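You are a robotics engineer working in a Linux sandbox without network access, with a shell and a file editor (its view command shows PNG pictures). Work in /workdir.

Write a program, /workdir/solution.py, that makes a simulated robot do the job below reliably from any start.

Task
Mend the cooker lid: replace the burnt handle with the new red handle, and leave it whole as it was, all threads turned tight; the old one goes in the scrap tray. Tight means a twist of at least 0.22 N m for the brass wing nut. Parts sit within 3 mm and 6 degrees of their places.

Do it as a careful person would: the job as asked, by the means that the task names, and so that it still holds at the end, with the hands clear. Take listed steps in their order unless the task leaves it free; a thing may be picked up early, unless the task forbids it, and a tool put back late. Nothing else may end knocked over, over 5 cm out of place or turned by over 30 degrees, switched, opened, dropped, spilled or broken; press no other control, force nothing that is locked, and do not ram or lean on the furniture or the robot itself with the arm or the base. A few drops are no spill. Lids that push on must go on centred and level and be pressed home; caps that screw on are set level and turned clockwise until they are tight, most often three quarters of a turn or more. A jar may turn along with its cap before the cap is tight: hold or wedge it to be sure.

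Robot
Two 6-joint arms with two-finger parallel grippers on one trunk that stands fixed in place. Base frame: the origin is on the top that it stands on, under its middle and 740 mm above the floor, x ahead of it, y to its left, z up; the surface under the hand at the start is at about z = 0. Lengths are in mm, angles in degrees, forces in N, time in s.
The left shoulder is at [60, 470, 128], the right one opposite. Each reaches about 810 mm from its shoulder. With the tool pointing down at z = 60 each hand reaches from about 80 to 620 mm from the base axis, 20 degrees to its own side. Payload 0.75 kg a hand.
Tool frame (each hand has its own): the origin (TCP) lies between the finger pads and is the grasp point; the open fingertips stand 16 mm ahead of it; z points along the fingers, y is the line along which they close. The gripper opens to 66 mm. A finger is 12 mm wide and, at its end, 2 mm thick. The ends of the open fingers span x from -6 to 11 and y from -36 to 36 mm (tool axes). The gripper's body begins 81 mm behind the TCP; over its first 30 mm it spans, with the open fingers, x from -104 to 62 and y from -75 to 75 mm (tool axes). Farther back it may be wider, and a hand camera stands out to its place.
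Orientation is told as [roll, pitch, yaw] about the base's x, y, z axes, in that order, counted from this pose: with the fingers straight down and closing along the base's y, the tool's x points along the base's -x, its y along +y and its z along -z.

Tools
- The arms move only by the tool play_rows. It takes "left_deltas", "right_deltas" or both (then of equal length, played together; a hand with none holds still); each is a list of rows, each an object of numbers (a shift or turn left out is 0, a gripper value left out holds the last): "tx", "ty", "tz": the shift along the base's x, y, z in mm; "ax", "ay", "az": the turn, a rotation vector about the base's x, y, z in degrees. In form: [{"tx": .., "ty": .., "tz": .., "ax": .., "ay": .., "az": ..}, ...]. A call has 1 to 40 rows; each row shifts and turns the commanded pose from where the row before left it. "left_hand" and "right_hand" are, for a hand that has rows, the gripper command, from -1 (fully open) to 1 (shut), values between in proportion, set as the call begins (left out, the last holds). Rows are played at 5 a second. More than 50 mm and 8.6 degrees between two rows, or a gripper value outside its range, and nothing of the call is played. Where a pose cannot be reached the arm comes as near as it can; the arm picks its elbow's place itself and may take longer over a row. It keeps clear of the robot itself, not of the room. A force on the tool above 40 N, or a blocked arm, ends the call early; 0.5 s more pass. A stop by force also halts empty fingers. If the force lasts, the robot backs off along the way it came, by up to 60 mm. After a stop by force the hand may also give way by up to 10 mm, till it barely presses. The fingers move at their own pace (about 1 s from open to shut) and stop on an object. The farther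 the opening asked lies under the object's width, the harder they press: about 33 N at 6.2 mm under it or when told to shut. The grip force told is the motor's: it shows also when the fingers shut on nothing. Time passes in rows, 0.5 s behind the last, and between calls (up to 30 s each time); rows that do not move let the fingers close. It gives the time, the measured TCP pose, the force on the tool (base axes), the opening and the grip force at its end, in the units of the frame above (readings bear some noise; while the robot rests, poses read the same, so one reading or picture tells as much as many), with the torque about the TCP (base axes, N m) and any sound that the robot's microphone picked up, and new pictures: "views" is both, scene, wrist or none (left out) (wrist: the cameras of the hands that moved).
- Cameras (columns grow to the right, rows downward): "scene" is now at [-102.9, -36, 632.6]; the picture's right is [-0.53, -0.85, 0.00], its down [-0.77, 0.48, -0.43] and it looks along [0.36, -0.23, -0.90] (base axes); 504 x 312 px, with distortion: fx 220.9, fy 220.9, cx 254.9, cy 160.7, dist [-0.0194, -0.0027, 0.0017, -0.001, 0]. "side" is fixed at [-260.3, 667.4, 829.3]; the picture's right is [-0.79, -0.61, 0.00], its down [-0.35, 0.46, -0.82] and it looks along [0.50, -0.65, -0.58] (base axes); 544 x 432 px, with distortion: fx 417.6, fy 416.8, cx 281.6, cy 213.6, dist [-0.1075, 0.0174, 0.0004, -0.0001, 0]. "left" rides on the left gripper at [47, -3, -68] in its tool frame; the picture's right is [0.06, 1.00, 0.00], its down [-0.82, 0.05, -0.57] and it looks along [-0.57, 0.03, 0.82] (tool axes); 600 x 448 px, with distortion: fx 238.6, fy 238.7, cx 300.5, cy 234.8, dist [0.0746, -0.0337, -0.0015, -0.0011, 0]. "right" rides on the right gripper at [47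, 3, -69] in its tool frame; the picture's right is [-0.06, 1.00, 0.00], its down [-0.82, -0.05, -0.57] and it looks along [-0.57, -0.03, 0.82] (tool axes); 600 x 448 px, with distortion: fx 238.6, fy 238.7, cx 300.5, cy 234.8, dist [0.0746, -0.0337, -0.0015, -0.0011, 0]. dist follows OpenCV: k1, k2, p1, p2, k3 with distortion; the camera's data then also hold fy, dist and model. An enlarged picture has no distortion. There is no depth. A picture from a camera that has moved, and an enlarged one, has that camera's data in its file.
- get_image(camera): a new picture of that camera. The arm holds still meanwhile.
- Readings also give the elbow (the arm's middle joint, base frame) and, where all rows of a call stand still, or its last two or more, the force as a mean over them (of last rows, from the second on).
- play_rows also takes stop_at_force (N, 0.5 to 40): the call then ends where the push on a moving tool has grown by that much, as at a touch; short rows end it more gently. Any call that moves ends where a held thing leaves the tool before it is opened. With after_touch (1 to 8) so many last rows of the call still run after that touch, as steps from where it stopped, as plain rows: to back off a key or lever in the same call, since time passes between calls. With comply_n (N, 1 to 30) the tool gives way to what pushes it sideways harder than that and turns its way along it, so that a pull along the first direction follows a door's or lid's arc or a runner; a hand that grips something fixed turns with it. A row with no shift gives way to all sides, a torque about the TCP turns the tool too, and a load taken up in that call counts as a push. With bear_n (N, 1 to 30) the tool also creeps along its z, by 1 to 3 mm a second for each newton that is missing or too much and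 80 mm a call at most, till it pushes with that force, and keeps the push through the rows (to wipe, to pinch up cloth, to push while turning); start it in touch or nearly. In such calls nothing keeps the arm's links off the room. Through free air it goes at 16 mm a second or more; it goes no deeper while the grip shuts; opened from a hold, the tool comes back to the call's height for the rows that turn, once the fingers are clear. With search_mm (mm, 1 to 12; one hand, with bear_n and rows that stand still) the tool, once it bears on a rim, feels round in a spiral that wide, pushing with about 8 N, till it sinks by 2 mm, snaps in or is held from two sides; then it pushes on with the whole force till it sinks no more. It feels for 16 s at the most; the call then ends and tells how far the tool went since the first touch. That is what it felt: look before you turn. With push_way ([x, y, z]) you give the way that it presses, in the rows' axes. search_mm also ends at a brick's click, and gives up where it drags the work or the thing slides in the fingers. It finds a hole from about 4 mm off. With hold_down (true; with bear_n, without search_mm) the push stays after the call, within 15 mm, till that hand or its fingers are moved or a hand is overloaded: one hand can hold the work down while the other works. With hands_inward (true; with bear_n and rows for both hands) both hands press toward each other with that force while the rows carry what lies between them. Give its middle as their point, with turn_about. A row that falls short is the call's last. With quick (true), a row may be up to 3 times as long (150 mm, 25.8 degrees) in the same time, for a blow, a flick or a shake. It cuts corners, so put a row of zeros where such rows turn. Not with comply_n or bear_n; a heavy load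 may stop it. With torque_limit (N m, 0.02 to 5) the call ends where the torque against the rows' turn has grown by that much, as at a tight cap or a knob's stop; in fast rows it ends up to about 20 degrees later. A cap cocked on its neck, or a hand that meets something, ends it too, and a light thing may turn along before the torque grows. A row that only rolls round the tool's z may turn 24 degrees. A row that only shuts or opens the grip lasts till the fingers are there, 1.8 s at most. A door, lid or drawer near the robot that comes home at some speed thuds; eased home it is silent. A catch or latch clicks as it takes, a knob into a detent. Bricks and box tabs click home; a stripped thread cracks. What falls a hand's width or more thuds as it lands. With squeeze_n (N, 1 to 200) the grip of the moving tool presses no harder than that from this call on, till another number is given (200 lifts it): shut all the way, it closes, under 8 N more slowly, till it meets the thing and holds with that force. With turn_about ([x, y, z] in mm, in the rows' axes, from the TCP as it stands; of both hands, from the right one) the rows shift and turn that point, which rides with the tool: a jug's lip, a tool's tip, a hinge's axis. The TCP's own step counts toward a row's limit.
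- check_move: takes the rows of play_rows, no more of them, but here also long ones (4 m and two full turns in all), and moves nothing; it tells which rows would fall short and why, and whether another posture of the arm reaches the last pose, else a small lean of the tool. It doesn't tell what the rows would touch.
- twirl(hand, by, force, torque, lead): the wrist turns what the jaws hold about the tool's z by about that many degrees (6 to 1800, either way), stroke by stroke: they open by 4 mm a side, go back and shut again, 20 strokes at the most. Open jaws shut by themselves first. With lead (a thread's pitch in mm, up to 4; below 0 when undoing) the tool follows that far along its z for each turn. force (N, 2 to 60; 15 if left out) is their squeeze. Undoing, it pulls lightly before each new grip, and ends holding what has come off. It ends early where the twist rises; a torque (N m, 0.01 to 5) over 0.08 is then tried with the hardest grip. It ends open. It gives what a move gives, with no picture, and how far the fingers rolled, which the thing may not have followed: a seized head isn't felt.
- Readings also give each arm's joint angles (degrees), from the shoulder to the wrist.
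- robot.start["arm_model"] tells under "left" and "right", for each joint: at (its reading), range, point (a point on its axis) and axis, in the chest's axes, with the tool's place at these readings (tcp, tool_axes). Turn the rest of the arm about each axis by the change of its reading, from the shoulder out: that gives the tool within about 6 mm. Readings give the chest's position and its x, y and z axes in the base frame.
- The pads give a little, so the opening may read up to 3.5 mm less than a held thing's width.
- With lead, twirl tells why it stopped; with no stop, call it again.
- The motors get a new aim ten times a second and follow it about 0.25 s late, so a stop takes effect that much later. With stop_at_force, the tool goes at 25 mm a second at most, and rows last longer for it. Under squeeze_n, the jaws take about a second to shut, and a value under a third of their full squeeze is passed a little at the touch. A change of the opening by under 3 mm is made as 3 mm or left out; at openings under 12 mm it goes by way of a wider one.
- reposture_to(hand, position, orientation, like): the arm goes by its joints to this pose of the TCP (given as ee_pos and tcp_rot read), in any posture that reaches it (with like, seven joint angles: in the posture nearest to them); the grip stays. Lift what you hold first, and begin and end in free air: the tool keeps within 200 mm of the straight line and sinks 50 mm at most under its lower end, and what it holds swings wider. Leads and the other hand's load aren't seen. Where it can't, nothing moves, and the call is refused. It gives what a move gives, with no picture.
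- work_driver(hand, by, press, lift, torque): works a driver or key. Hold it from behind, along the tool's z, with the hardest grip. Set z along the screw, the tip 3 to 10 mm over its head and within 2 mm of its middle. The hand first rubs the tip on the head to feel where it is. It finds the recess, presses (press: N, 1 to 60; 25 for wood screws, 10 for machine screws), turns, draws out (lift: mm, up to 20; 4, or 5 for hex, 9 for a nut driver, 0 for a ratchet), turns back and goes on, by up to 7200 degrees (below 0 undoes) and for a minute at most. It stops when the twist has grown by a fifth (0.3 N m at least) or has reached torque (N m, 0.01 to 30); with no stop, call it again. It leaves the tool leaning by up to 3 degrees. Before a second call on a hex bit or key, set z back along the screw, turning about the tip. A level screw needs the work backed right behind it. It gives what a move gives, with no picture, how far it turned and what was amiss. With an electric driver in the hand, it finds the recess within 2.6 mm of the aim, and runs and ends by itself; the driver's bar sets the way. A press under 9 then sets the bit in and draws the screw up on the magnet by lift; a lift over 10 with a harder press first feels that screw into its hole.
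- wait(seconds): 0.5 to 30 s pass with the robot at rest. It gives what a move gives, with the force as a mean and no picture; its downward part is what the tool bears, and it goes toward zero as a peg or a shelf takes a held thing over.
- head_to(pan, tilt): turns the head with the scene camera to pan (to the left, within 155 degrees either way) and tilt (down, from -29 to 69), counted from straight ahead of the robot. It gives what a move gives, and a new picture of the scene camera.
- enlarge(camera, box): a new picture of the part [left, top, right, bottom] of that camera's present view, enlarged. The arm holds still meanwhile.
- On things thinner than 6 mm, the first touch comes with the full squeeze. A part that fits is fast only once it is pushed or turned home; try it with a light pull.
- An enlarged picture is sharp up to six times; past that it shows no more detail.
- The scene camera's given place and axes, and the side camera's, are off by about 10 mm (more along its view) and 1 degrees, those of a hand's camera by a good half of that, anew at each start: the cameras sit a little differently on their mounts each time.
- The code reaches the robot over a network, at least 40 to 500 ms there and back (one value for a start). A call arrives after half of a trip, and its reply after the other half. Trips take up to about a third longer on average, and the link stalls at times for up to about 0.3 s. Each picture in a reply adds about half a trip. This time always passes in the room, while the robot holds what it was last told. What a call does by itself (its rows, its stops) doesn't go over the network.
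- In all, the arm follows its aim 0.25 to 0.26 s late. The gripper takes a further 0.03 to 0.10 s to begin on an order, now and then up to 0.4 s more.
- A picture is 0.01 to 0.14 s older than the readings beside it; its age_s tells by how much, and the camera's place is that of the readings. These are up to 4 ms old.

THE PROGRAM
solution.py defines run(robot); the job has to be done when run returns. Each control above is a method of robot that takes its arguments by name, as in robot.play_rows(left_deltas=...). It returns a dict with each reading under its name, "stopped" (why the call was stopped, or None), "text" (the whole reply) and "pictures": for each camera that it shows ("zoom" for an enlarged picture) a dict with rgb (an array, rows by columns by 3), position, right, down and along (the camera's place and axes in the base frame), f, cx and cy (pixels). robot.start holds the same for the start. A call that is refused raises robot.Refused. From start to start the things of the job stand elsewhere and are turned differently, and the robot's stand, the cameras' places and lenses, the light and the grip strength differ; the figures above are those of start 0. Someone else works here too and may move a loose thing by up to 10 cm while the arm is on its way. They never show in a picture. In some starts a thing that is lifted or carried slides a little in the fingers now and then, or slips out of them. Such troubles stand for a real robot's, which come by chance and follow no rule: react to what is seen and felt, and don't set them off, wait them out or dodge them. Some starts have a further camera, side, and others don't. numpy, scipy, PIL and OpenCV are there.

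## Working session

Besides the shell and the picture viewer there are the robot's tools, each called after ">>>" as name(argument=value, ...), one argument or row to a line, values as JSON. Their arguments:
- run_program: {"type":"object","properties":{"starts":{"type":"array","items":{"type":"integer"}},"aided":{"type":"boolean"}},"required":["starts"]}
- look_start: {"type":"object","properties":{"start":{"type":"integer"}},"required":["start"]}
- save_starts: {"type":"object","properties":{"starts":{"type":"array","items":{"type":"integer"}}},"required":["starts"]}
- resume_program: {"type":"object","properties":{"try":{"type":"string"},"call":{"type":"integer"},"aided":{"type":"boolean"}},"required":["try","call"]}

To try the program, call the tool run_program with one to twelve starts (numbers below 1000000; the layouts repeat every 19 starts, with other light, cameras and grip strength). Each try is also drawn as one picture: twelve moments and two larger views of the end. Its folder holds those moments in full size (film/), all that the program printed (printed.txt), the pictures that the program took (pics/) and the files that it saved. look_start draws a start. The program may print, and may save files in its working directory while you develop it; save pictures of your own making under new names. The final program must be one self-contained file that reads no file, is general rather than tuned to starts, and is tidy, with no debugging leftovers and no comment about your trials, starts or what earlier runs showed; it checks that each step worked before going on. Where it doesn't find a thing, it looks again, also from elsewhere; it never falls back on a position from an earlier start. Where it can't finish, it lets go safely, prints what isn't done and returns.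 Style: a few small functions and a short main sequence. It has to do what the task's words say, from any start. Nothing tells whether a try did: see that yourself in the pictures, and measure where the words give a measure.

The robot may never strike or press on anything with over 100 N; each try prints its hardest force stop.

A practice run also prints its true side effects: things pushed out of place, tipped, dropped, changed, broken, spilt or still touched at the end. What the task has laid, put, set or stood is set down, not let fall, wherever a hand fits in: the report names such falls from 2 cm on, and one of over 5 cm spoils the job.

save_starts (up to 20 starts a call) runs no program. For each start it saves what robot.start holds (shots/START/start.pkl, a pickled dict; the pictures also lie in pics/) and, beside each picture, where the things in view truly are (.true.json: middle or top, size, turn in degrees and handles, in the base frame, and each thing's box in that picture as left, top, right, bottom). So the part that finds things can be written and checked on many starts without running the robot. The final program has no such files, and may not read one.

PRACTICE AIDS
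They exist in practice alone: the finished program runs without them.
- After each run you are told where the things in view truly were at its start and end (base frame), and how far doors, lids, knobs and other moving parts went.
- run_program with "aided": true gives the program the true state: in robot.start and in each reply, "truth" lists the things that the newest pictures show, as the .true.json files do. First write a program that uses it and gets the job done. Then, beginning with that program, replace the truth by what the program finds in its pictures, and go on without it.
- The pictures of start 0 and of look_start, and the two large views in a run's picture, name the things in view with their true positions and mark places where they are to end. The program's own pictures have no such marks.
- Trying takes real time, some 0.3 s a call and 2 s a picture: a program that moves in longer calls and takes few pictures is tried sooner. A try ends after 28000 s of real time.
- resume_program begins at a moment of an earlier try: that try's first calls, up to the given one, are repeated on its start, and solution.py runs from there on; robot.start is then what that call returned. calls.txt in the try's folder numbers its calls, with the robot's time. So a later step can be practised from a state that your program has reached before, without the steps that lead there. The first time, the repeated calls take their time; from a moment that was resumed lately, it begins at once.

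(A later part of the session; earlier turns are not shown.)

```bash
cd /workdir; cat src/f_task.py src/g_job.py
```

```text
# ---------------------------------------------------------------- gripping and setting down

OPENING = 46.0


def approach(arm, part, grip, opening=OPENING):
    """Bring the open fingers round a part, looking at it on the way."""
    arm.travel(raised(part.pose @ grip, 32))
    arm.grip(opening)
    sight(arm, part, NEAR)
    arm.settle(raised(part.pose @ grip, 32), sideways=1.5, upright=6)
    arm.move(raised(part.pose @ grip, 2), pace=10)


def grasp(arm, part, grip, widths, upright=1.8):
    """Look at a part between the open fingers, centre on it and shut them to a width within these."""
    sight(arm, part)
    arm.settle(part.pose @ grip, sideways=0.8, upright=upright)
    arm.grip(0)
    debug("gripped", part.name, part.pose[2, 3], "width", arm.width, gap(part.pose @ grip, arm.pose()))  #D
    if not widths[0] < arm.width < widths[1]:
        raise Trouble(f"the fingers miss the {part.name}")
    arm.load, part.held = part, inverse(arm.pose()) @ part.pose


def lift(arm, height):
    arm.move(raised(arm.pose(), height), pace=4)
    in_hand(arm)


def release(arm):
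    part, arm.load = arm.load, None
    part.put(arm.pose(part.held), FREE)
    arm.grip(arm.width + 12)


def lower(arm, spot):
    """Take the load to a spot, lower it until it is borne and let go."""
    arm.travel(raised(spot, 30), arm.load.held)
    in_hand(arm)
    bearings(arm)
    arm.move(raised(spot, 8), arm.load.held, pace=10)
    arm.touch_down(26)
    release(arm)


def set_down(arm, spot):
    """Put the load on a spot and see that it is there."""
    part = arm.load
    lower(arm, spot)
    sight(arm, part)
    debug("set down", part.name, part.pose[:3, 3], yaw_of(part.pose), tilt_of(part.pose))  #D
    arm.scene.rest(part, part.pose)
    arm.move(raised(arm.pose(), 50), pace=15)


def open_table(arm, part):
    """The place on the table, within easy reach, that is farthest from other things; its x points away."""
    inward = -np.sign(arm.points[0, 1])
    spots = [place(*arm.points[0, :2], 0, inward * angle) @ place(310) for angle in range(-20, 61, 10)]
    return max(spots, key=lambda spot: min(170, arm.scene.clearance(part, spot[:3, 3])) - abs(spot[1, 3]) / 20)


def let_go(arm):
    """Empty the hand: a nut on its stud stays there, anything loose is laid on the open table."""
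    part = arm.load
    if part and part.leeway is not ON_STUD:
        spot = open_table(arm, part)
        tool = spot @ place(yaw=-np.clip(arm.roll, -150, 150)) @ DOWN
        arm.travel(raised(tool, 25 + max(16, -part.lowest(tool @ part.held))))
        arm.touch_down(60)
        release(arm)
        part.lost = True
    arm.load = None
    arm.grip(max(arm.width, 25))
    arm.rise()


# ---------------------------------------------------------------- the wing nuts
# The fingers take a nut by its hub, with the wings between them.

PICK_GRIP, TURN_GRIP = place(0.8, 0, 17.3) @ DOWN, place(0.8, 0, 18.8) @ DOWN
HUB, WING, WING_TIPS, BAR_WIDTH = (10, 16), (EMPTY, 6), (30, 38), (20, 35)
TIGHT = 0.46  # N m as read at the wrist, whose own friction takes up to 0.1 of it


def facing(arm, pose, roll):
    """A nut's pose, the way round that puts the last joint nearest to an angle."""
    return min((pose, pose @ place(yaw=180)), key=lambda way: abs(arm.roll_for(way @ TURN_GRIP) - roll))


def reach_for(arm, nut, way):
    """Bring the open fingers round a nut on its stud, for strokes clockwise (1) or the other way (-1)."""
    for _ in range(2):
        nut.pose = facing(arm, nut.pose, -70 * way)
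        arm.travel(raised(nut.pose @ TURN_GRIP, 32))
        sight(arm, nut, NEAR)
    approach(arm, nut, TURN_GRIP)


def take_hold(arm, nut):
    """Grip a nut on its stud, and count the angle by which it lagged in the last stroke."""
    expected = nut.pose
    grasp(arm, nut, TURN_GRIP, HUB)
    nut.height += gap(expected, nut.pose)[5] / 360


def stroke(arm, nut, roll, **options):
    """Turn the held nut until the last joint is at an angle."""
    before = arm.roll
    arm.spin(roll - before, **options)
    nut.height -= (arm.roll - before) / 360
    nut.pose = nut.pose @ place(z=(before - arm.roll) / 360, yaw=before - arm.roll)
    debug("stroke", before, arm.roll, "height", nut.height, "twist", arm.twist, "width", arm.width)  #D


def wind_back(arm, nut, way):
    """Let go of a nut and turn the hand back for the next stroke, with the fingertips clear of the handle."""
    arm.load, nut.pose = None, facing(arm, nut.pose, -70 * way)
    arm.grip(OPENING)
    tips = apply(arm.pose(), (0, 0, 16))[2]
    if tips < NUT_SEAT_Z + 4.5:
        arm.sink(tips - NUT_SEAT_Z - 6)
    arm.anchor()
    arm.spin(arm.roll_for(nut.pose @ TURN_GRIP) - arm.roll, torque_limit=0.3)
    if arm.stopped:
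        raise Trouble(f"a finger catches beside the {nut.name}")


def comes_up(arm):
    """Pull lightly at the held nut; if it follows, it is off its stud and is lifted clear."""
    risen = 0.0
    for _ in range(3):
        risen -= arm.sink(-4)
        debug("pulled", risen, arm.push)  #D
        if risen > 3:
            arm.load.height, arm.load.leeway = None, FREE
            lift(arm, 20)
            return True
    return False


def unscrew(arm, nut):
    """Turn a nut off its stud, half a turn at a time, and lift it."""
    reach_for(arm, nut, -1)
    for _ in range(20):
        take_hold(arm, nut)
        last = nut.height + (arm.roll + 50) / 360 > NUT_FREE_Z - 0.1
        stroke(arm, nut, -160 if last else -50)
        if last and comes_up(arm):
            return
        wind_back(arm, nut, -1)
    raise Trouble(f"the {nut.name} does not come off")


def corner_for(arm, nut):
    """The free corner of the board that this arm reaches best, as a nut's pose."""
    spots = [arm.scene.lid.pose @ place(BOARD.middle[0] + x * 115, y * 78, BOARD_TOP, -56 * x * y)
             for x in (-1, 1) for y in (-1, 1)]
    taken = [other.middle() for other in arm.scene.others(nut)]
    spot = min(spots, key=lambda spot: abs(arm.reach(spot) - 350)
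               + sum(20 * max(0, 70 - size(spot[:3, 3] - middle)) for middle in taken))
    return facing(arm, spot, np.clip(arm.roll, -50, 50))


def move_by_wing(arm, nut):
    """Take a hemmed-in nut by whichever wing has more room, and stand it in a corner."""
    grip = max((place(x, 0, 26.5) @ DOWN for x in (15, -9)), key=lambda grip: arm.scene.finger_room(nut, grip, 16))
    approach(arm, nut, grip, 16)
    grasp(arm, nut, grip, WING)
    lift(arm, 24)
    set_down(arm, corner_for(arm, nut))


def under_tips(nut):
    """For a nut on its side: the level frame on the ground between its wing tips, with x toward its foot."""
    heading = np.degrees(np.arctan2(-nut.pose[1, 2], -nut.pose[0, 2]))
    return place(*apply(nut.pose, (0, 0, 12.4))[:2], nut.lowest(nut.pose), heading)


def pick_by_tips(arm, nut, lean):
    """Lift a nut that lies on its side, with the hand leaning toward its foot; returns its pose as it lay."""
    ways = [frame(turn=(0, lean, 0)) @ place(yaw=yaw) @ DOWN @ place(-3.4 - lean / 7, 0, -16) for yaw in (180, 0)]
    if lean or abs(arm.roll_for(under_tips(nut) @ ways[0])) < 100:
        ways.reverse()
    grip = inverse(nut.pose) @ under_tips(nut) @ ways[1]
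    approach(arm, nut, grip)
    grasp(arm, nut, grip, WING_TIPS, 1.0)
    lift(arm, 24)
    return inverse(under_tips(nut)) @ nut.pose


def stand_up(arm, nut):
    """Take a nut that lies on its side to the open table, and there tip it over until it falls on its foot."""
    lie = pick_by_tips(arm, nut, 0)
    spot = open_table(arm, nut) @ place(yaw=np.sign(arm.points[0, 1]) * 90)
    set_down(arm, spot @ lie)
    tipped = frame(turn=(0, 86, 0)) @ pick_by_tips(arm, nut, -35)
    lower(arm, under_tips(nut) @ raised(tipped, -nut.lowest(tipped)))
    locate(arm, nut)
    if tilt_of(nut.pose) > 30:
        raise Trouble(f"the {nut.name} has not come upright")


def pick_nut(arm, nut):
    """Lift a loose nut by its hub."""
    if tilt_of(nut.pose) > 60:
        stand_up(arm, nut)
    nut.pose = facing(arm, nut.pose, 0)
    debug("room", arm.scene.finger_room(nut, PICK_GRIP, 25))  #D
    if arm.scene.finger_room(nut, PICK_GRIP, 25) < 3:
        move_by_wing(arm, nut)
    approach(arm, nut, PICK_GRIP, 25)
    grasp(arm, nut, PICK_GRIP, HUB, 0.6)
    lift(arm, 20)


def start_thread(arm, nut):
    """Set the held nut on its stud and give it a first long turn, until the thread holds it."""
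    for shift in sorted(product((0, -1.5, 1.5), repeat=2), key=size):
        top = nut.stud @ place(*shift, NUT_FREE_Z)
        top = top @ place(yaw=arm.roll_for(top @ PICK_GRIP) + 160)
        arm.travel(raised(top, 24) @ place(0, 5), nut.held)
        in_hand(arm)
        slid = gap(inverse(PICK_GRIP), nut.held)
        debug("slid", slid)  #D
        if size(slid[:2]) > 3.5 or size(slid[3:5]) > (4 if any(shift) else 8):
            raise Trouble(f"the {nut.name} has slid in the fingers")
        held = nudged(inverse(PICK_GRIP), slid * [1, 1, 1, 0, 0, 0])
        arm.landmarks.append((STUD, nut.stud))
        bearings(arm, top[:3, 3])
        arm.landmarks.pop()
        arm.move(raised(top, 7), held, pace=10)
        arm.settle(arm.above(top, 5), held, sideways=0.45)
        arm.touch_down(12)
        debug("on stud", gap(top, arm.pose(held)), arm.push)  #D
        nut.thread(NUT_FREE_Z, gap(nut.stud, arm.pose(nut.held))[5])
        stroke(arm, nut, 160, torque_limit=0.3)
        if not comes_up(arm):
            return wind_back(arm, nut, 1)
    raise Trouble(f"the thread does not take the {nut.name}")


def screw_down(arm, nut):
    """Run a started nut down its stud, half a turn at a time, until it is tight."""
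    for _ in range(20):
        take_hold(arm, nut)
        stroke(arm, nut, 50, torque_limit=0.2)
        if arm.stopped or nut.height < NUT_SEAT_Z + 0.1:
            while arm.twist < TIGHT and arm.roll < 155:
                stroke(arm, nut, arm.roll + 4)
            if arm.twist >= TIGHT:
                break
        wind_back(arm, nut, 1)
    else:
        raise Trouble(f"the {nut.name} does not come tight")
    arm.load = None
    arm.grip(OPENING)
    sight(arm, nut)
    debug("tight", nut.height, nut.pose[2, 3], yaw_of(nut.pose))  #D
    if nut.pose[2, 3] > NUT_SEAT_Z + 2:
        raise Trouble(f"the {nut.name} binds above its seat")
    arm.rise()


# ---------------------------------------------------------------- the handles

OPEN_SPACE = frame((230, -260, 190)) @ DOWN


def handle_grip(along, lean):
    """The tool's pose on a handle, leaning to its far end, with the camera looking at the holes."""
    return frame((along, 0, 2), (0, lean, 0)) @ place(-8.4, 0, 16, 180) @ DOWN


def best_grip(arm, handle, goal):
    """The grip nearest to upright and to the middle that has room, and serves a handle here and at its goal."""
    def cost(choice):
        total = abs(choice[0] - 75) / 30 + choice[1] / 10
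        total += max(0, 4 - arm.scene.finger_room(handle, handle_grip(*choice), OPENING))
        for pose in (handle.pose, goal):
            tool = pose @ handle_grip(*choice)
            elbow = arm.angles_for(raised(tool, TRAVEL_Z - tool[2, 3]))[2]
            total += max(0, 45 - elbow) / 3 + max(0, 160 - size(tool[:2, 3])) / 5
        return total

    choice = min(product(range(45, 151, 15), range(0, 26, 5)), key=cost)
    debug("grip", choice, cost(choice))  #D
    return handle_grip(*choice)


def pick_handle(arm, handle, goal):
    """Grip a handle so that it can be taken to a goal, and lift it."""
    if handle.lost:
        locate(arm, handle)
    grip = best_grip(arm, handle, goal)
    roll = arm.roll_for(handle.pose @ grip)
    skew = frame(grip[:3, 3]) @ place(yaw=roll - np.clip(roll, -166, 166)) @ frame(-grip[:3, 3])
    approach(arm, handle, skew @ grip)
    grasp(arm, handle, skew @ grip, BAR_WIDTH)
    handle.held = handle.held @ skew
    lift(arm, 36)


def swing_round(arm, goal):
    """Turn the load for a goal where there is room for it."""
    arm.rise()
    angles = arm.angles_for(OPEN_SPACE)
    for angles[5] in (arm.angles[5], arm.angles_for(goal, arm.load.held)[5]):
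        arm.drive(angles)


def seat_handle(arm, seat):
    """Bring the holes of the held handle over the studs, feel them in and lower it to its seat."""
    handle, middle = arm.load, place(np.mean(STUDS))
    for shift in sorted(product((0, -1.8, 1.8), repeat=2), key=size):
        goal = seat @ middle @ place(*shift)
        arm.travel(raised(seat, 34), handle.held)
        in_hand(arm)
        for height in (9, 6):
            bearings(arm)
            arm.settle(arm.above(raised(goal, 22), height), handle.held @ middle, sideways=0.5)
        arm.touch_down(gap(goal, arm.pose(handle.held @ middle))[2] - 19)
        in_hand(arm)
        holes = apply(inverse(seat) @ arm.pose(handle.held), [(stud, 0, 0) for stud in STUDS])
        debug("holes", holes.ravel())  #D
        if holes[:, 2].max() < STUD_TOP - SEAT_Z - 1.7:
            break
    else:
        raise Trouble("the red handle does not go onto the studs")
    for height in (12, 5):
        arm.move(raised(seat @ middle, height), handle.held @ middle, pace=5)
        debug("lowered", gap(seat @ middle, arm.pose(handle.held @ middle)), arm.push)  #D
    arm.touch_down(10)
    release(arm)
    sight(arm, handle)
    debug("seated", gap(seat, handle.pose))  #D
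    if size(gap(seat @ middle, handle.pose @ middle)[:3]) > 4.5:
        raise Trouble("the red handle does not sit on its seat")
    handle.put(seat, FIXED)
    arm.move(raised(arm.pose(), 50), pace=15)


def bed_in(arm, tray):
    """The pose for a handle in the middle of the tray, with its far end toward the arm."""
    ways = [tray.pose @ place(z=TRAY_FLOOR, yaw=yaw) @ place(-OLD_BAR.middle[0]) for yaw in (0, 180)]
    return max(ways, key=arm.reach)
# ---------------------------------------------------------------- the job


class Job:
    """The steps of the job. Each begins with empty hands and can be taken up again after trouble."""

    def __init__(self, robot):
        self.robot, self.scene, self.active = robot, Scene(), None
        self.arms = {side: Arm(robot, side, self.scene) for side in ("right", "left")}

    def use(self, arm):
        """Make an arm ready for work, with the other out of its way."""
        if self.active not in (None, arm):
            self.active.park()
        self.active = arm
        if arm.eye is arm.mount:
            arm.park()
            arm.calibrate()
        if not arm.landmarks:
            lock_on(arm)
        return arm

    def arm_for(self, nut):
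        """The arm nearer to a nut's stud; it finds the nut again if that is lost."""
        arm = self.use(min(self.arms.values(), key=lambda arm: arm.reach(nut.stud)))
        if nut.lost:
            locate(arm, nut)
            off = gap(nut.stud, nut.pose)
            if size(off[:2]) < 6 and off[2] > SEAT_Z and tilt_of(nut.pose) < 15:
                nut.thread(nut.height or NUT_FREE_Z, off[5])
            else:
                nut.height = None
        return arm

    def look_around(self):
        scene = self.scene
        for arm in self.arms.values():
            arm.park()
        for part in (scene.lid, scene.tray, scene.new):
            survey(self.robot, part)
        scene.old.put(raised(scene.lid.pose, SEAT_Z), FIXED)
        for nut, stud in zip(scene.nuts, STUDS):
            nut.stud = scene.lid.pose @ place(stud)
            nut.thread(NUT_SEAT_Z, 0)

    def take_off(self, nut):
        arm = self.arm_for(nut)
        if nut.height:
            unscrew(arm, nut)
        else:
            pick_nut(arm, nut)
        set_down(arm, corner_for(arm, nut))

    def scrap(self, handle):
        arm, tray = self.use(self.arms["right"]), self.scene.tray
        locate(arm, tray)
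        sight(arm, tray)
        pick_handle(arm, handle, bed_in(arm, tray))
        arm.travel(raised(bed_in(arm, tray), 110), handle.held)
        sight(arm, tray, NEAR)
        set_down(arm, bed_in(arm, tray))
        ends = apply(inverse(tray.pose) @ handle.pose, np.vstack([body.corners for body in handle.bodies]))
        debug("in tray", abs(ends).max(0))  #D
        if np.any(abs(ends).max(0) > (120, 50, 32)):
            raise Trouble("the burnt handle does not lie in the tray")

    def fit(self, handle):
        arm, seat = self.use(self.arms["right"]), raised(self.scene.lid.pose, SEAT_Z)
        pick_handle(arm, handle, seat)
        swing_round(arm, seat)
        seat_handle(arm, seat)

    def put_on(self, nut):
        arm = self.arm_for(nut)
        if nut.height:
            reach_for(arm, nut, 1)
        else:
            pick_nut(arm, nut)
            start_thread(arm, nut)
        screw_down(arm, nut)

    def clear(self):
        """Empty the working hand and lift it; it will find its bearings afresh."""
        if self.active:
            self.active.landmarks = []
            let_go(self.active)

    def finish(self):
        self.clear()
        for arm in self.arms.values():
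            arm.park()

    def persist(self, step, *parts):
        """Try a step until it is done, a few times at most; returns whether it is."""
        for attempt in range(6):
            try:
                if attempt:
                    self.clear()
                step(*parts)
                return True
            except (Trouble, self.robot.Refused) as trouble:
                print(f"Trouble: {trouble}.")
                debug("TROUBLE", trouble); truth(self.robot, ("nut", "handle", "tray"))  #D
        return False


def run(robot):
    job = Job(robot)
    job = begin(robot)  #D
    old, new, (inner, outer) = job.scene.old, job.scene.new, job.scene.nuts
    steps = [("find the parts", job.look_around),
             ("take off the inner nut", job.take_off, inner),
             ("take off the outer nut", job.take_off, outer),
             ("lay the burnt handle in the scrap tray", job.scrap, old),
             ("fit the red handle", job.fit, new),
             ("screw the inner nut tight", job.put_on, inner),
             ("screw the outer nut tight", job.put_on, outer)]
    steps = steps[FIRST[0]:]  #D
    while steps and job.persist(*steps[0][1:]):
        steps.pop(0)
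        keep(job, str(7 - len(steps)))  #D
    job.persist(job.finish)
    if steps:
        print("Not done: " + "; ".join(step[0] for step in steps) + ".")
```

>>> resume_program(
  try="036_start40",
  call=541,
  aided=true,
)

```text
start 40: the program ran to its end; ended at 1561 s after 579 calls; force stops 0; side effects: none; picture: runs/037_start40/film.png
truly, at the start (base frame, mm): red handle middle [104.0, -109.0, 8.0], turned 108.0 degrees; brass wing nut middle [350.0, 75.0, 76.0], turned -90.0 degrees; brass wing nut middle [350.0, 15.0, 76.0], turned -90.0 degrees; burnt handle middle [350.0, -2.0, 58.0], turned -90.0 degrees; scrap top [342.0, -208.0, 4.0], turned 120.0 degrees; scrap tray middle [342.0, -208.0, 15.0], turned 120.0 degrees; leaflet middle [632.0, 61.0, 133.0], turned -96.0 degrees
truly, at the end (base frame, mm): red handle middle [350.0, -1.0, 58.0], turned -91.0 degrees; brass wing nut middle [512.0, -33.0, 6.0], turned 68.0 degrees; brass wing nut middle [429.0, 236.0, 24.0], turned -33.0 degrees; burnt handle middle [342.0, -208.0, 12.0], turned -60.0 degrees; scrap top [342.0, -208.0, 4.0], turned 120.0 degrees; leaflet middle [632.0, 61.0, 133.0], turned -96.0 degrees; scrap tray middle [342.0, -208.0, 15.0], turned 120.0 degrees
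Trouble: the inner wing nut is not where it should be.
reparked True call 684
Trouble: the inner wing nut is not where it should be.
reparked True call 823
reparked True call 900
Trouble: the left hand's camera does not find the inner wing nut.
Trouble: the left hand does not get to its place.
Trouble: the left hand does not get to its place.
Trouble: the left hand does not get to its place.
Trouble: the left hand does not get to its place.
Trouble: the left hand does not get to its place.
reparked False call 1120
```

```bash
cd /workdir; cut -c1-260 runs/037_start40/dbg.txt | grep -v "sank" | head -220
```

```text
#542 INJECT (37, 82, 17)
#545 room 4.3
#552 sight inner wing nut 0 hand moved [-0.66  0.    0.22] thing [ 0.41  0.4   0.   -0.   -0.    0.03] [[117, 154], [13, 22], [12, 18], [16, 18], [0, 0], [0, 0], [0, 0]]
#553 settled 1 [-0.35  0.1  -1.15  0.    0.47  0.03]
#557 sight inner wing nut 0 hand moved [-0.1   0.49 -0.21] thing [-0.24  0.04  0.    0.    0.   -0.09] [[105, 148], [12, 20], [1, 4], [17, 17], [0, 0], [0, 0], [0, 0]]
#560 settled 3 [-0.6  -0.1  -0.35  0.2  -0.16 -0.03]
#561 gripped inner wing nut 14.1 width 12.7 [ 1.04 -1.22  0.72 -0.67 -0.04 -0.06]
#565 in hand inner wing nut 0 12.7 [-0.69 -1.17  1.72  0.61 -0.82 -0.51] [[51, 55], [18, 55]]
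#570 settled 0 [-1.22  0.52 -0.8   0.08 -0.04  0.13]
#576 truth [([434.0, 39.0, 24.0], -136.0, 0), ([429.0, 236.0, 24.0], -33.0, 0)]
#576 room 4.3
#584 sight inner wing nut 0 hand moved [-0.04 -0.46  0.42] thing [0. 0. 0. 0. 0. 0.] [[0, 156], [15, 22], [13, 18], [18, 18], [0, 0], [0, 0], [0, 0]]
#584 sight inner wing nut 22 hand moved [-0.04 -0.46  0.42] thing [0. 0. 0. 0. 0. 0.] [[0, 156], [15, 22], [13, 18], [18, 18], [0, 0], [0, 0], [0, 0]]
#584 sight inner wing nut -22 hand moved [-0.04 -0.46  0.42] thing [0. 0. 0. 0. 0. 0.] [[0, 158], [15, 22], [13, 18], [18, 18], [0, 0], [0, 0], [0, 0]]
#584 sight inner wing nut 45 hand moved [-0.04 -0.46  0.42] thing [0. 0. 0. 0. 0. 0.] [[0, 154], [15, 22], [13, 18], [18, 18], [0, 0], [0, 0], [0, 0]]
#584 sight inner wing nut -45 hand moved [-0.04 -0.46  0.42] thing [0. 0. 0. 0. 0. 0.] [[0, 158], [15, 22], [13, 18], [18, 18], [0, 0], [0, 0], [0, 0]]
#584 sight inner wing nut 68 hand moved [-0.04 -0.46  0.42] thing [0. 0. 0. 0. 0. 0.] [[0, 134], [15, 22], [13, 18], [18, 18], [0, 0], [0, 0], [0, 0]]
#584 sight inner wing nut -68 hand moved [-0.04 -0.46  0.42] thing [0. 0. 0. 0. 0. 0.] [[0, 140], [15, 22], [13, 18], [18, 18], [0, 0], [0, 0], [0, 0]]
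#584 sight inner wing nut 90 hand moved [-0.04 -0.46  0.42] thing [0. 0. 0. 0. 0. 0.] [[0, 130], [15, 22], [13, 18], [18, 18], [0, 0], [0, 0], [0, 0]]
#584 TROUBLE the inner wing nut is not where it should be
#585 truth [([349.0, -1.0, 58.0], -90.0, 0), ([434.0, 39.0, 24.0], -136.0, 0), ([429.0, 236.0, 24.0], -33.0, 0), ([342.0, -208.0, 12.0], -60.0, 0), ([342.0, -208.0, 15.0], 120.0, 0)]
#593 lock on (0, 0) [[61, 63], [16, 16], [0, 0], [14, 14], [14, 14], [14, 14]] [ 0.9  -0.2   0.44 -2.63 -0.24 -0.93  4.   -7.12 -1.14]
#599 locate inner wing nut (-20, 0) 45.0 0.74 [438.45  36.3   14.68] 44.99 0.9
#599 room -3.67
#606 sight inner wing nut 0 hand moved [ 0.83  1.38 -1.79] thing [-0.96 -1.61 -0.    0.    0.    0.15] [[104, 147], [16, 18], [0, 0], [0, 0], [0, 0], [0, 0], [11, 14]]
#607 settled 1 [-0.29 -0.42  1.88  0.49 -0.76 -0.14]
#611 sight inner wing nut 0 hand moved [0.47 0.03 0.14] thing [ 0.13  0.1   0.    0.    0.   -0.05] [[121, 158], [14, 14], [0, 0], [0, 0], [0, 0], [0, 0], [10, 14]]
#616 settled 5 [ 0.3   0.04  0.78  0.17  0.11 -0.14]
#617 gripped inner wing nut 14.1 width 2.9 [-0.22 -0.14 -0.89 -0.38 -0.19  0.13]
#621 in hand inner wing nut 0 2.9 [ 0.11  0.07 -0.18 -0.62  0.21 -0.32] [[37, 53], [27, 53]]
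#628 in hand inner wing nut 0 2.9 [ 0.16 -0.01  0.15  0.24 -0.83  0.18] [[41, 54], [19, 54]]
#628 in hand inner wing nut 22 2.9 [ 0.27 -0.    0.35 -0.19 -0.08 -0.4 ] [[25, 52], [14, 52]]
#628 in hand inner wing nut -22 2.9 [ 0.38  0.07  0.2  -0.79 -1.6  -1.55] [[24, 57], [15, 57]]
#630 bearings: hand moved [ 0.23 -1.14  0.67 -0.24 -0.19 -0.09] [[13, 13], [14, 18], [14, 14], [0, 0], [0, 0], [0, 0]]
#641 sight inner wing nut 0 hand moved [-0.01  1.24 -0.  ] thing [ 0.31  1.27  0.29 -1.65 -1.23  0.5 ] [[108, 158], [12, 19], [4, 6], [0, 0], [0, 0], [0, 0], [0, 0]]
#641 set down inner wing nut [277.17 232.72  14.25] -145.16 0.43
#650 sight inner wing nut 0 hand moved [-0.22  0.7  -0.31] thing [ 0.    1.08  0.    0.   -0.   -0.49] [[112, 156], [16, 22], [1, 3], [0, 0], [0, 0], [0, 0], [0, 0]]
#650 settled 0 [-1.01 -0.1   0.01  0.    0.02 -0.07]
#654 sight inner wing nut 0 hand moved [-0.11  0.94  0.11] thing [-0.35  0.59 -0.    0.   -0.   -0.  ] [[94, 148], [11, 17], [0, 0], [0, 0], [0, 0], [0, 0], [0, 0]]
#657 settled 3 [ 0.32  0.62 -0.1  -0.59 -0.3  -0.02]
#658 gripped inner wing nut 14.1 width 12.7 [-0.41 -0.53  0.12  0.63  0.21  0.42]
#662 in hand inner wing nut 0 12.7 [0.03 0.14 0.23 0.01 0.18 0.27] [[53, 56], [33, 56]]
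#669 in hand inner wing nut 0 12.7 [-0.03  0.01  0.11  0.33 -0.3   0.05] [[54, 56], [35, 56]]
#671 bearings: hand moved [ 0.33 -2.51  0.52 -0.33 -0.19 -0.09] [[13, 15], [7, 9], [0, 0], [0, 0], [0, 0], [0, 0]]
#682 sight inner wing nut 0 hand moved [ 0.2  -0.15  0.13] thing [ 0.6   0.1   0.34 -0.91 -1.57  0.34] [[97, 148], [11, 16], [0, 0], [4, 6], [0, 0], [0, 0], [0, 0]]
#682 set down inner wing nut [274.72 231.17  14.74] -145.58 0.65
#684 truth [([271.0, 235.0, 24.0], -146.0, 0), ([429.0, 236.0, 24.0], -33.0, 0)]
#684 INJECT (-105, 100, 17)
#684 room 4.3
#692 sight inner wing nut 0 hand moved [-0.06  0.3  -0.36] thing [-0.51 -0.1   0.   -0.   -0.   -0.15] [[111, 156], [12, 21], [12, 18], [17, 17], [0, 0], [0, 0], [0, 0]]
#693 settled 1 [ 0.71 -0.08 -1.11  0.35  0.36  0.06]
#697 sight inner wing nut 0 hand moved [ 0.07  0.05 -0.01] thing [-0.06  0.07  0.    0.    0.    0.  ] [[103, 148], [9, 18], [1, 4], [18, 18], [0, 0], [0, 0], [0, 0]]
#701 settled 4 [-0.03  0.2  -0.49  0.43 -0.18 -0.13]
#702 gripped inner wing nut 14.1 width 12.7 [ 0.25  0.2   0.8  -0.3   0.16  0.23]
#706 in hand inner wing nut 0 12.7 [-0.38  0.15  0.12  0.12  0.13 -0.09] [[52, 55], [31, 55]]
#711 settled 1 [ 1.29 -0.54 -0.5  -0.58 -0.03 -0.41]
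#717 truth [([449.0, 181.0, 24.0], 100.0, 0), ([429.0, 236.0, 24.0], -33.0, 0)]
#717 room 4.3
#724 sight inner wing nut 0 hand moved [-0.33 -0.13  0.25] thing [0. 0. 0. 0. 0. 0.] [[0, 156], [15, 22], [12, 18], [18, 18], [0, 0], [0, 0], [0, 0]]
#724 sight inner wing nut 22 hand moved [-0.33 -0.13  0.25] thing [0. 0. 0. 0. 0. 0.] [[0, 156], [15, 22], [12, 18], [18, 18], [0, 0], [0, 0], [0, 0]]
#724 sight inner wing nut -22 hand moved [-0.33 -0.13  0.25] thing [0. 0. 0. 0. 0. 0.] [[0, 158], [15, 22], [12, 18], [18, 18], [0, 0], [0, 0], [0, 0]]
#724 sight inner wing nut 45 hand moved [-0.33 -0.13  0.25] thing [0. 0. 0. 0. 0. 0.] [[0, 158], [15, 22], [12, 18], [18, 18], [0, 0], [0, 0], [0, 0]]
#724 sight inner wing nut -45 hand moved [-0.33 -0.13  0.25] thing [0. 0. 0. 0. 0. 0.] [[0, 146], [15, 22], [12, 18], [18, 18], [0, 0], [0, 0], [0, 0]]
#724 sight inner wing nut 68 hand moved [-0.33 -0.13  0.25] thing [0. 0. 0. 0. 0. 0.] [[0, 142], [15, 22], [12, 18], [18, 18], [0, 0], [0, 0], [0, 0]]
#724 sight inner wing nut -68 hand moved [-0.33 -0.13  0.25] thing [0. 0. 0. 0. 0. 0.] [[0, 132], [15, 22], [12, 18], [18, 18], [0, 0], [0, 0], [0, 0]]
#724 sight inner wing nut 90 hand moved [-0.33 -0.13  0.25] thing [0. 0. 0. 0. 0. 0.] [[0, 134], [15, 22], [12, 18], [18, 18], [0, 0], [0, 0], [0, 0]]
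#724 TROUBLE the inner wing nut is not where it should be
#725 truth [([349.0, -1.0, 58.0], -90.0, 0), ([449.0, 181.0, 24.0], 100.0, 0), ([429.0, 236.0, 24.0], -33.0, 0), ([342.0, -208.0, 12.0], -60.0, 0), ([342.0, -208.0, 15.0], 120.0, 0)]
#733 lock on (0, 0) [[61, 62], [18, 18], [0, 0], [14, 14], [14, 14], [14, 14]] [ 0.75 -0.15  0.5  -2.57 -0.45 -1.    2.99 -6.92 -0.66]
#744 locate inner wing nut (-120, 0) 0.0 0.95 [455.12 178.09  14.  ] 100.08 0.32
#744 room -1.47
#751 sight inner wing nut 0 hand moved [ 0.8   0.08 -0.6 ] thing [-2.5  -0.41 -0.   -0.    0.    0.07] [[101, 124], [35, 36], [0, 0], [0, 0], [14, 14], [0, 0], [0, 0]]
#752 settled 1 [-0.39  1.28 -0.53  0.03  0.05 -0.06]
#756 sight inner wing nut 0 hand moved [0.78 0.48 0.16] thing [ 0.22 -0.09  0.   -0.    0.    0.15] [[106, 146], [28, 30], [0, 0], [0, 0], [14, 14], [0, 0], [3, 6]]
#757 settled 1 [ 0.03  0.05 -1.06  0.29  0.43 -0.18]
#758 gripped inner wing nut 14.1 width 2.9 [-0.14 -0.55  1.25 -0.39 -0.45  0.17]
#762 in hand inner wing nut 0 2.9 [-0.02 -0.   -0.24 -0.12  0.41  0.14] [[18, 18], [18, 18]]
#769 in hand inner wing nut 0 2.9 [ 0.1  -0.07 -0.18  0.23 -0.   -0.43] [[20, 20], [20, 20]]
#771 bearings: hand moved [-0.16 -0.64  0.29 -0.03 -0.   -0.03] [[12, 15], [8, 10], [0, 0], [0, 0], [0, 0], [0, 0]]
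#781 sight inner wing nut 0 hand moved [-0.36  0.29  0.07] thing [-0.75 -0.09 -0.28 -0.76 -0.96  0.01] [[106, 144], [10, 14], [0, 0], [0, 0], [0, 0], [0, 0], [0, 0]]
#781 set down inner wing nut [274.17 232.07  14.3 ] -145.67 0.09
#790 sight inner wing nut 0 hand moved [ 0.28 -0.15  0.12] thing [ 0.26 -0.2   0.   -0.    0.    0.12] [[103, 156], [14, 21], [5, 5], [0, 0], [0, 0], [0, 0], [0, 0]]
#791 settled 1 [ 0.78  0.64 -1.1   0.19 -0.36 -0.01]
#795 sight inner wing nut 0 hand moved [-0.28  0.02 -0.49] thing [-0.53 -0.11  0.   -0.   -0.    0.06] [[98, 148], [13, 15], [0, 0], [4, 6], [0, 0], [0, 0], [0, 0]]
#797 settled 2 [-0.33  0.07 -0.04  0.18  0.01 -0.1 ]
#798 gripped inner wing nut 14.1 width 12.7 [ 0.64 -0.1   0.47 -0.15 -0.23  0.1 ]
#802 in hand inner wing nut 0 12.7 [ 0.56  0.5  -0.35 -0.4   0.5   0.14] [[49, 56], [33, 56]]
#809 in hand inner wing nut 0 12.7 [-0.07  0.01  0.08  0.02 -0.16  0.04] [[56, 56], [37, 56]]
#811 bearings: hand moved [ 0.36 -0.09  0.18 -0.02 -0.02  0.03] [[11, 15], [7, 9], [0, 0], [0, 0], [0, 0], [0, 0]]
#821 sight inner wing nut 0 hand moved [-0.31 -0.06  0.22] thing [-0.03 -0.07 -0.12 -1.25 -1.12  0.15] [[102, 150], [11, 16], [0, 0], [7, 10], [0, 0], [0, 0], [0, 0]]
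#821 set down inner wing nut [273.24 233.85  14.27] -145.57 0.43
#823 truth [([270.0, 238.0, 24.0], 34.0, 0), ([429.0, 236.0, 24.0], -33.0, 0)]
#823 INJECT (-145, -85, 40)
#823 room 4.3
#831 sight inner wing nut 0 hand moved [ 0.35  0.24 -0.06] thing [-0.12  0.06  0.   -0.   -0.   -0.03] [[115, 154], [15, 21], [12, 18], [15, 16], [0, 0], [0, 0], [0, 0]]
#831 settled 0 [ 1.01 -1.   -1.91 -0.24 -0.04 -0.44]
#835 sight inner wing nut 0 hand moved [ 0.04  0.47 -0.11] thing [-0.14  0.08  0.   -0.    0.   -0.01] [[105, 148], [9, 19], [0, 0], [17, 17], [0, 0], [0, 0], [0, 0]]
#837 settled 2 [ 0.5  -0.26  0.15 -0.28 -0.46 -0.04]
#838 gripped inner wing nut 14.1 width 12.7 [-0.09  0.45  0.06  0.34  0.38 -0.06]
#842 in hand inner wing nut 0 12.7 [-0.27  0.49 -0.27 -0.52  0.5  -0.62] [[54, 56], [30, 56]]
#847 settled 1 [-0.01  1.09 -1.22  0.14 -0.01  0.15]
#853 truth [([262.0, 225.0, 24.0], -73.0, 0), ([429.0, 236.0, 24.0], -33.0, 0)]
#859 locate inner wing nut (-20, 0) 0.0 0.87 [268.51 220.61  14.45] 107.41 0.31
#859 room 4.3
#866 sight inner wing nut 0 hand moved [-0.1  -0.38 -0.25] thing [-2.01  0.11  0.   -0.    0.    0.08] [[119, 158], [30, 46], [13, 18], [14, 14], [0, 0], [0, 0], [0, 0]]
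#867 settled 1 [-0.29  0.16 -0.08 -0.39 -0.41  0.22]
#871 sight inner wing nut 0 hand moved [ 0.2   0.05 -0.22] thing [-0.39 -0.2  -0.   -0.   -0.    0.03] [[86, 146], [8, 29], [9, 18], [17, 18], [0, 0], [0, 0], [0, 0]]
#871 sight inner wing nut 22 hand moved [ 0.19  0.09 -0.15] thing [ -0.38  -0.15  -0.     0.    -0.   -21.8 ] [[83, 146], [7, 30], [9, 18], [18, 18], [0, 0], [0, 0], [0, 0]]
#871 sight inner wing nut -22 hand moved [ 0.2   0.04 -0.2 ] thing [-0.38 -0.21 -0.   -0.   -0.   21.94] [[85, 144], [8, 29], [10, 18], [17, 18], [0, 0], [0, 0], [0, 0]]
#871 sight inner wing nut 45 hand moved [0.15 0.13 0.07] thing [-0.73 -0.1  -0.   -0.    0.    0.57] [[21, 130], [8, 30], [10, 18], [17, 18], [0, 0], [0, 0], [0, 0]]
#871 sight inner wing nut -45 hand moved [ 0.33 -0.07 -0.29] thing [-0.31 -0.47 -0.   -0.   -0.   -0.18] [[26, 144], [10, 29], [10, 18], [16, 17], [0, 0], [0, 0], [0, 0]]
#871 sight inner wing nut 68 hand moved [ 0.18  0.08 -0.03] thing [-0.25 -0.25 -0.   -0.    0.    0.25] [[19, 100], [10, 30], [10, 18], [17, 18], [0, 0], [0, 0], [0, 0]]
#871 sight inner wing nut -68 hand moved [ 0.34 -0.09 -0.35] thing [-0.33 -0.46 -0.   -0.    0.    1.14] [[22, 100], [10, 29], [10, 18], [16, 17], [0, 0], [0, 0], [0, 0]]
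#871 sight inner wing nut 90 hand moved [ 0.23  0.01 -0.22] thing [-0.26 -0.16 -0.   -0.    0.   -0.66] [[21, 90], [9, 29], [10, 18], [17, 18], [0, 0], [0, 0], [0, 0]]
#874 settled 3 [-0.41 -0.23  0.23  0.21  0.02  0.27]
#875 gripped inner wing nut 14.1 width 12.7 [ 0.63  0.4   0.   -0.07 -0.2   0.23]
#879 in hand inner wing nut 0 12.7 [ 0.35  0.69 -0.43 -0.82  0.3  -0.85] [[43, 56], [27, 56]]
#886 in hand inner wing nut 0 12.7 [-0.1   0.12  0.1   0.51 -0.16  0.84] [[54, 56], [35, 56]]
#888 bearings: hand moved [-0.79 -0.26  0.72 -0.03  0.03 -0.02] [[13, 16], [8, 11], [0, 0], [0, 0], [0, 0], [0, 0]]
#898 sight inner wing nut 0 hand moved [0.39 0.09 0.03] thing [ 0.33  0.12 -0.44 -0.88 -1.51  0.04] [[106, 148], [13, 16], [0, 0], [8, 14], [0, 0], [0, 0], [0, 0]]
#898 set down inner wing nut [274.75 233.36  14.42] -145.92 0.49
#900 truth [([271.0, 238.0, 24.0], -146.0, 0), ([429.0, 236.0, 24.0], -33.0, 0)]
#900 INJECT (0, 50, 75)
#900 room 4.3
#908 sight inner wing nut 0 hand moved [ 0.31  0.09 -0.27] thing [ 0.16 -0.05  0.   -0.   -0.   -0.22] [[116, 154], [20, 22], [12, 18], [14, 14], [0, 0], [0, 0], [0, 0]]
#908 settled 0 [ 0.75  0.68 -1.55 -0.01  0.23 -0.12]
#912 sight inner wing nut 0 hand moved [0.29 0.05 0.12] thing [-0.11  0.15 -0.    0.    0.    0.09] [[108, 148], [14, 19], [0, 0], [12, 14], [0, 0], [0, 0], [0, 0]]
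#915 settled 3 [ 0.22  0.59  0.04 -0.12 -0.38  0.1 ]
#916 gripped inner wing nut 14.1 width 12.7 [-0.62 -0.79  0.26  0.04  0.32 -0.1 ]
#920 in hand inner wing nut 0 12.7 [ 0.03 -0.27  0.5  -0.53 -0.33 -0.1 ] [[55, 56], [26, 56]]
#924 settled 0 [-0.45 -1.17 -0.83  0.2   0.21  0.03]
#930 truth [([512.0, -33.0, 6.0], 68.0, 113), ([429.0, 236.0, 24.0], -33.0, 0)]
#936 locate inner wing nut (-20, 0) 0.0 0.85 [434.23 231.98  14.24] -33.01 0.45
#937 locate inner wing nut (-20, 0) 0.0 0.43 [526.94 -47.88  -4.76] -132.53 119.03
#938 locate inner wing nut (-20, 0) 45.0 0.89 [434.5  231.68  14.91] 147.01 0.55
#944 locate inner wing nut (-120, 0) 0.0 0.91 [434.49 232.82  14.82] 147.28 0.32
#945 locate inner wing nut (-120, 0) 0.0 0.52 [539.64 -63.13 -20.88] 86.25 116.53
#946 locate inner wing nut (-120, 0) 45.0 0.89 [434.91 232.68  14.94] 147.12 0.37
#957 locate inner wing nut (-40, 120) 0.0 0.78 [433.95 233.1   13.69] 147.16 0.19
#963 locate inner wing nut (60, 0) 0.0 0.51 [528.67 -54.96  -8.39] 80.55 118.66
#963 TROUBLE the left hand's camera does not find the inner wing nut
#964 truth [([350.0, -1.0, 58.0], -91.0, 0), ([512.0, -33.0, 6.0], 68.0, 113), ([429.0, 236.0, 24.0], -33.0, 0), ([342.0, -208.0, 12.0], -60.0, 0), ([342.0, -208.0, 15.0], 120.0, 0)]
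#971 lock on (0, 0) [[68, 68], [18, 18], [0, 0], [14, 14], [14, 14], [14, 14]] [ 0.79  0.12  0.15 -2.61 -0.27 -0.97  2.58 -6.37 -0.61]
#977 locate inner wing nut (-20, 0) 0.0 0.86 [432.4  231.87  14.45] -33.21 0.51
#978 locate inner wing nut (-20, 0) 0.0 0.42 [523.24 -48.8   -6.38] -113.09 121.26
#979 locate inner wing nut (-20, 0) 45.0 0.87 [432.69 231.85  14.5 ] 146.69 0.27
#985 locate inner wing nut (-120, 0) 0.0 0.96 [432.76 232.4   14.33] 146.93 0.23
#986 locate inner wing nut (-120, 0) 45.0 0.89 [432.83 232.25  14.39] 146.91 0.37
#997 locate inner wing nut (-40, 120) 0.0 0.8 [432.41 232.35  13.26] 146.89 0.61
#1003 locate inner wing nut (60, 0) 0.0 0.53 [506.13 -39.38   9.53] 81.54 119.0
#1004 locate inner wing nut (60, 0) 45.0 0.55 [503.97 -37.41  12.47] 83.58 118.53
#1012 sight inner wing nut 0 hand moved [ 1.34  2.78 -1.34] thing [-1.79  2.98  0.44 -3.05 -4.58 -8.98] [[34, 70], [14, 14], [0, 0], [0, 0], [0, 0], [0, 0], [9, 14]]
#1012 sight inner wing nut 22 hand moved [ 1.32  2.8  -1.4 ] thing [-1.27  2.43  0.71  5.76 -0.95 -7.94] [[22, 76], [14, 14], [0, 0], [0, 0], [0, 0], [0, 0], [9, 14]]
#1012 sight inner wing nut -22 hand moved [ 1.38  2.73 -1.54] thing [-2.4   4.58  0.89 -5.37 -0.28  6.16] [[35, 78], [14, 14], [0, 0], [0, 0], [0, 0], [0, 0], [9, 14]]
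#1012 sight inner wing nut 45 hand moved [ 1.12  2.77 -1.02] thing [ 1.14 -0.26  0.21 -0.13 -0.12 -0.71] [[7, 66], [14, 14], [0, 0], [0, 0], [0, 0], [0, 0], [10, 14]]
#1012 sight inner wing nut -45 hand moved [ 0.87  2.75 -0.48] thing [-0.44  4.77 -1.85  0.43  2.11 -0.33] [[6, 90], [14, 14], [0, 0], [0, 0], [0, 0], [0, 0], [10, 14]]
#1012 sight inner wing nut 68 hand moved [ 1.15  2.79 -0.99] thing [ 0.2  -0.2   0.01 -0.29  0.51  0.56] [[7, 84], [14, 14], [0, 0], [0, 0], [0, 0], [0, 0], [9, 14]]
#1012 sight inner wing nut -68 hand moved [ 1.21  2.85 -1.03] thing [0. 0. 0. 0. 0. 0.] [[0, 43], [14, 14], [0, 0], [0, 0], [0, 0], [0, 0], [9, 14]]
#1012 sight inner wing nut 90 hand moved [ 1.17  2.8  -1.02] thing [ 0.68  1.85  0.11  1.72 -0.45  2.31] [[9, 98], [14, 14], [0, 0], [0, 0], [0, 0], [0, 0], [9, 14]]
#1020 settled 7 [ 22.73 -22.77   5.78   6.09   5.22   0.35]
#1020 TROUBLE the left hand does not get to its place
#1021 truth [([350.0, -1.0, 58.0], -91.0, 0), ([512.0, -33.0, 6.0], 68.0, 113), ([429.0, 236.0, 24.0], -33.0, 0), ([342.0, -208.0, 12.0], -60.0, 0), ([342.0, -208.0, 15.0], 120.0, 0)]
#1030 lock on (0, 0) [[68, 68], [18, 18], [0, 0], [12, 14], [14, 14], [14, 14]] [ 0.48  0.25 -0.05 -2.51 -0.15 -1.34  0.74 -7.06 -0.65]
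#1037 sight inner wing nut 0 hand moved [0.47 0.49 1.51] thing [ 3.69  0.28 -1.5   0.08  9.69 -1.89] [[50, 76], [13, 14], [0, 0], [0, 0], [0, 0], [0, 0], [10, 14]]
#1045 settled 7 [ 37.99 -40.43  10.14  10.04  10.49  -1.8 ]
#1045 TROUBLE the left hand does not get to its place
#1046 truth [([350.0, -1.0, 58.0], -91.0, 0), ([512.0, -33.0, 6.0], 68.0, 113), ([429.0, 236.0, 24.0], -33.0, 0), ([342.0, -208.0, 12.0], -60.0, 0), ([342.0, -208.0, 15.0], 120.0, 0)]
#1055 lock on (0, 0) [[68, 68], [16, 16], [0, 0], [14, 14], [14, 14], [12, 14]] [ 0.39  0.27 -0.1  -2.56 -0.18 -1.4  -0.17 -7.38 -0.5 ]
#1062 sight inner wing nut 0 hand moved [0.72 0.71 0.41] thing [ 0.79 -0.16 -0.11  2.65  6.48  0.65] [[69, 104], [13, 13], [0, 0], [0, 0], [0, 0], [0, 0], [14, 14]]
#1070 settled 7 [ 36.63 -44.4   22.68   9.65   9.26  -0.79]
#1070 TROUBLE the left hand does not get to its place
#1071 truth [([350.0, -1.0, 58.0], -91.0, 0), ([512.0, -33.0, 6.0], 68.0, 113), ([429.0, 236.0, 24.0], -33.0, 0), ([342.0, -208.0, 12.0], -60.0, 0), ([342.0, -208.0, 15.0], 120.0, 0)]
#1079 lock on (0, 0) [[68, 68], [16, 16], [0, 0], [14, 14], [14, 14], [14, 14]] [ 0.28  0.26 -0.1  -2.55 -0.23 -1.45 -1.03 -7.82 -0.65]
#1086 sight inner wing nut 0 hand moved [0.09 0.64 0.57] thing [ 3.28  0.   -2.91 -0.38  3.68 -4.09] [[78, 104], [13, 13], [0, 0], [0, 0], [0, 0], [0, 0], [13, 14]]
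#1094 settled 7 [ 33.77 -35.51   4.65   9.34   9.04  -0.66]
#1094 TROUBLE the left hand does not get to its place
#1095 truth [([350.0, -1.0, 58.0], -91.0, 0), ([512.0, -33.0, 6.0], 68.0, 113), ([429.0, 236.0, 24.0], -33.0, 0), ([342.0, -208.0, 12.0], -60.0, 0), ([342.0, -208.0, 15.0], 120.0, 0)]
#1103 lock on (0, 0) [[68, 68], [16, 16], [0, 0], [14, 14], [14, 14], [14, 14]] [ 0.23  0.31 -0.2  -2.51 -0.23 -1.53 -1.9  -7.94 -0.89]
#1110 sight inner wing nut 0 hand moved [0.65 0.4  0.64] thing [ 0.15  0.14  0.28 -4.79  0.55 -3.98] [[85, 112], [12, 12], [0, 0], [0, 0], [0, 0], [0, 0], [12, 14]]
#1118 settled 7 [ 30.98 -33.61  17.93   6.16   5.98  -0.86]
#1118 TROUBLE the left hand does not get to its place
#1119 truth [([350.0, -1.0, 58.0], -91.0, 0), ([512.0, -33.0, 6.0], 68.0, 113), ([429.0, 236.0, 24.0], -33.0, 0), ([342.0, -208.0, 12.0], -60.0, 0), ([342.0, -208.0, 15.0], 120.0, 0)]
#1120 truth [([512.0, -33.0, 6.0], 68.0, 113), ([429.0, 236.0, 24.0], -33.0, 0)]
```

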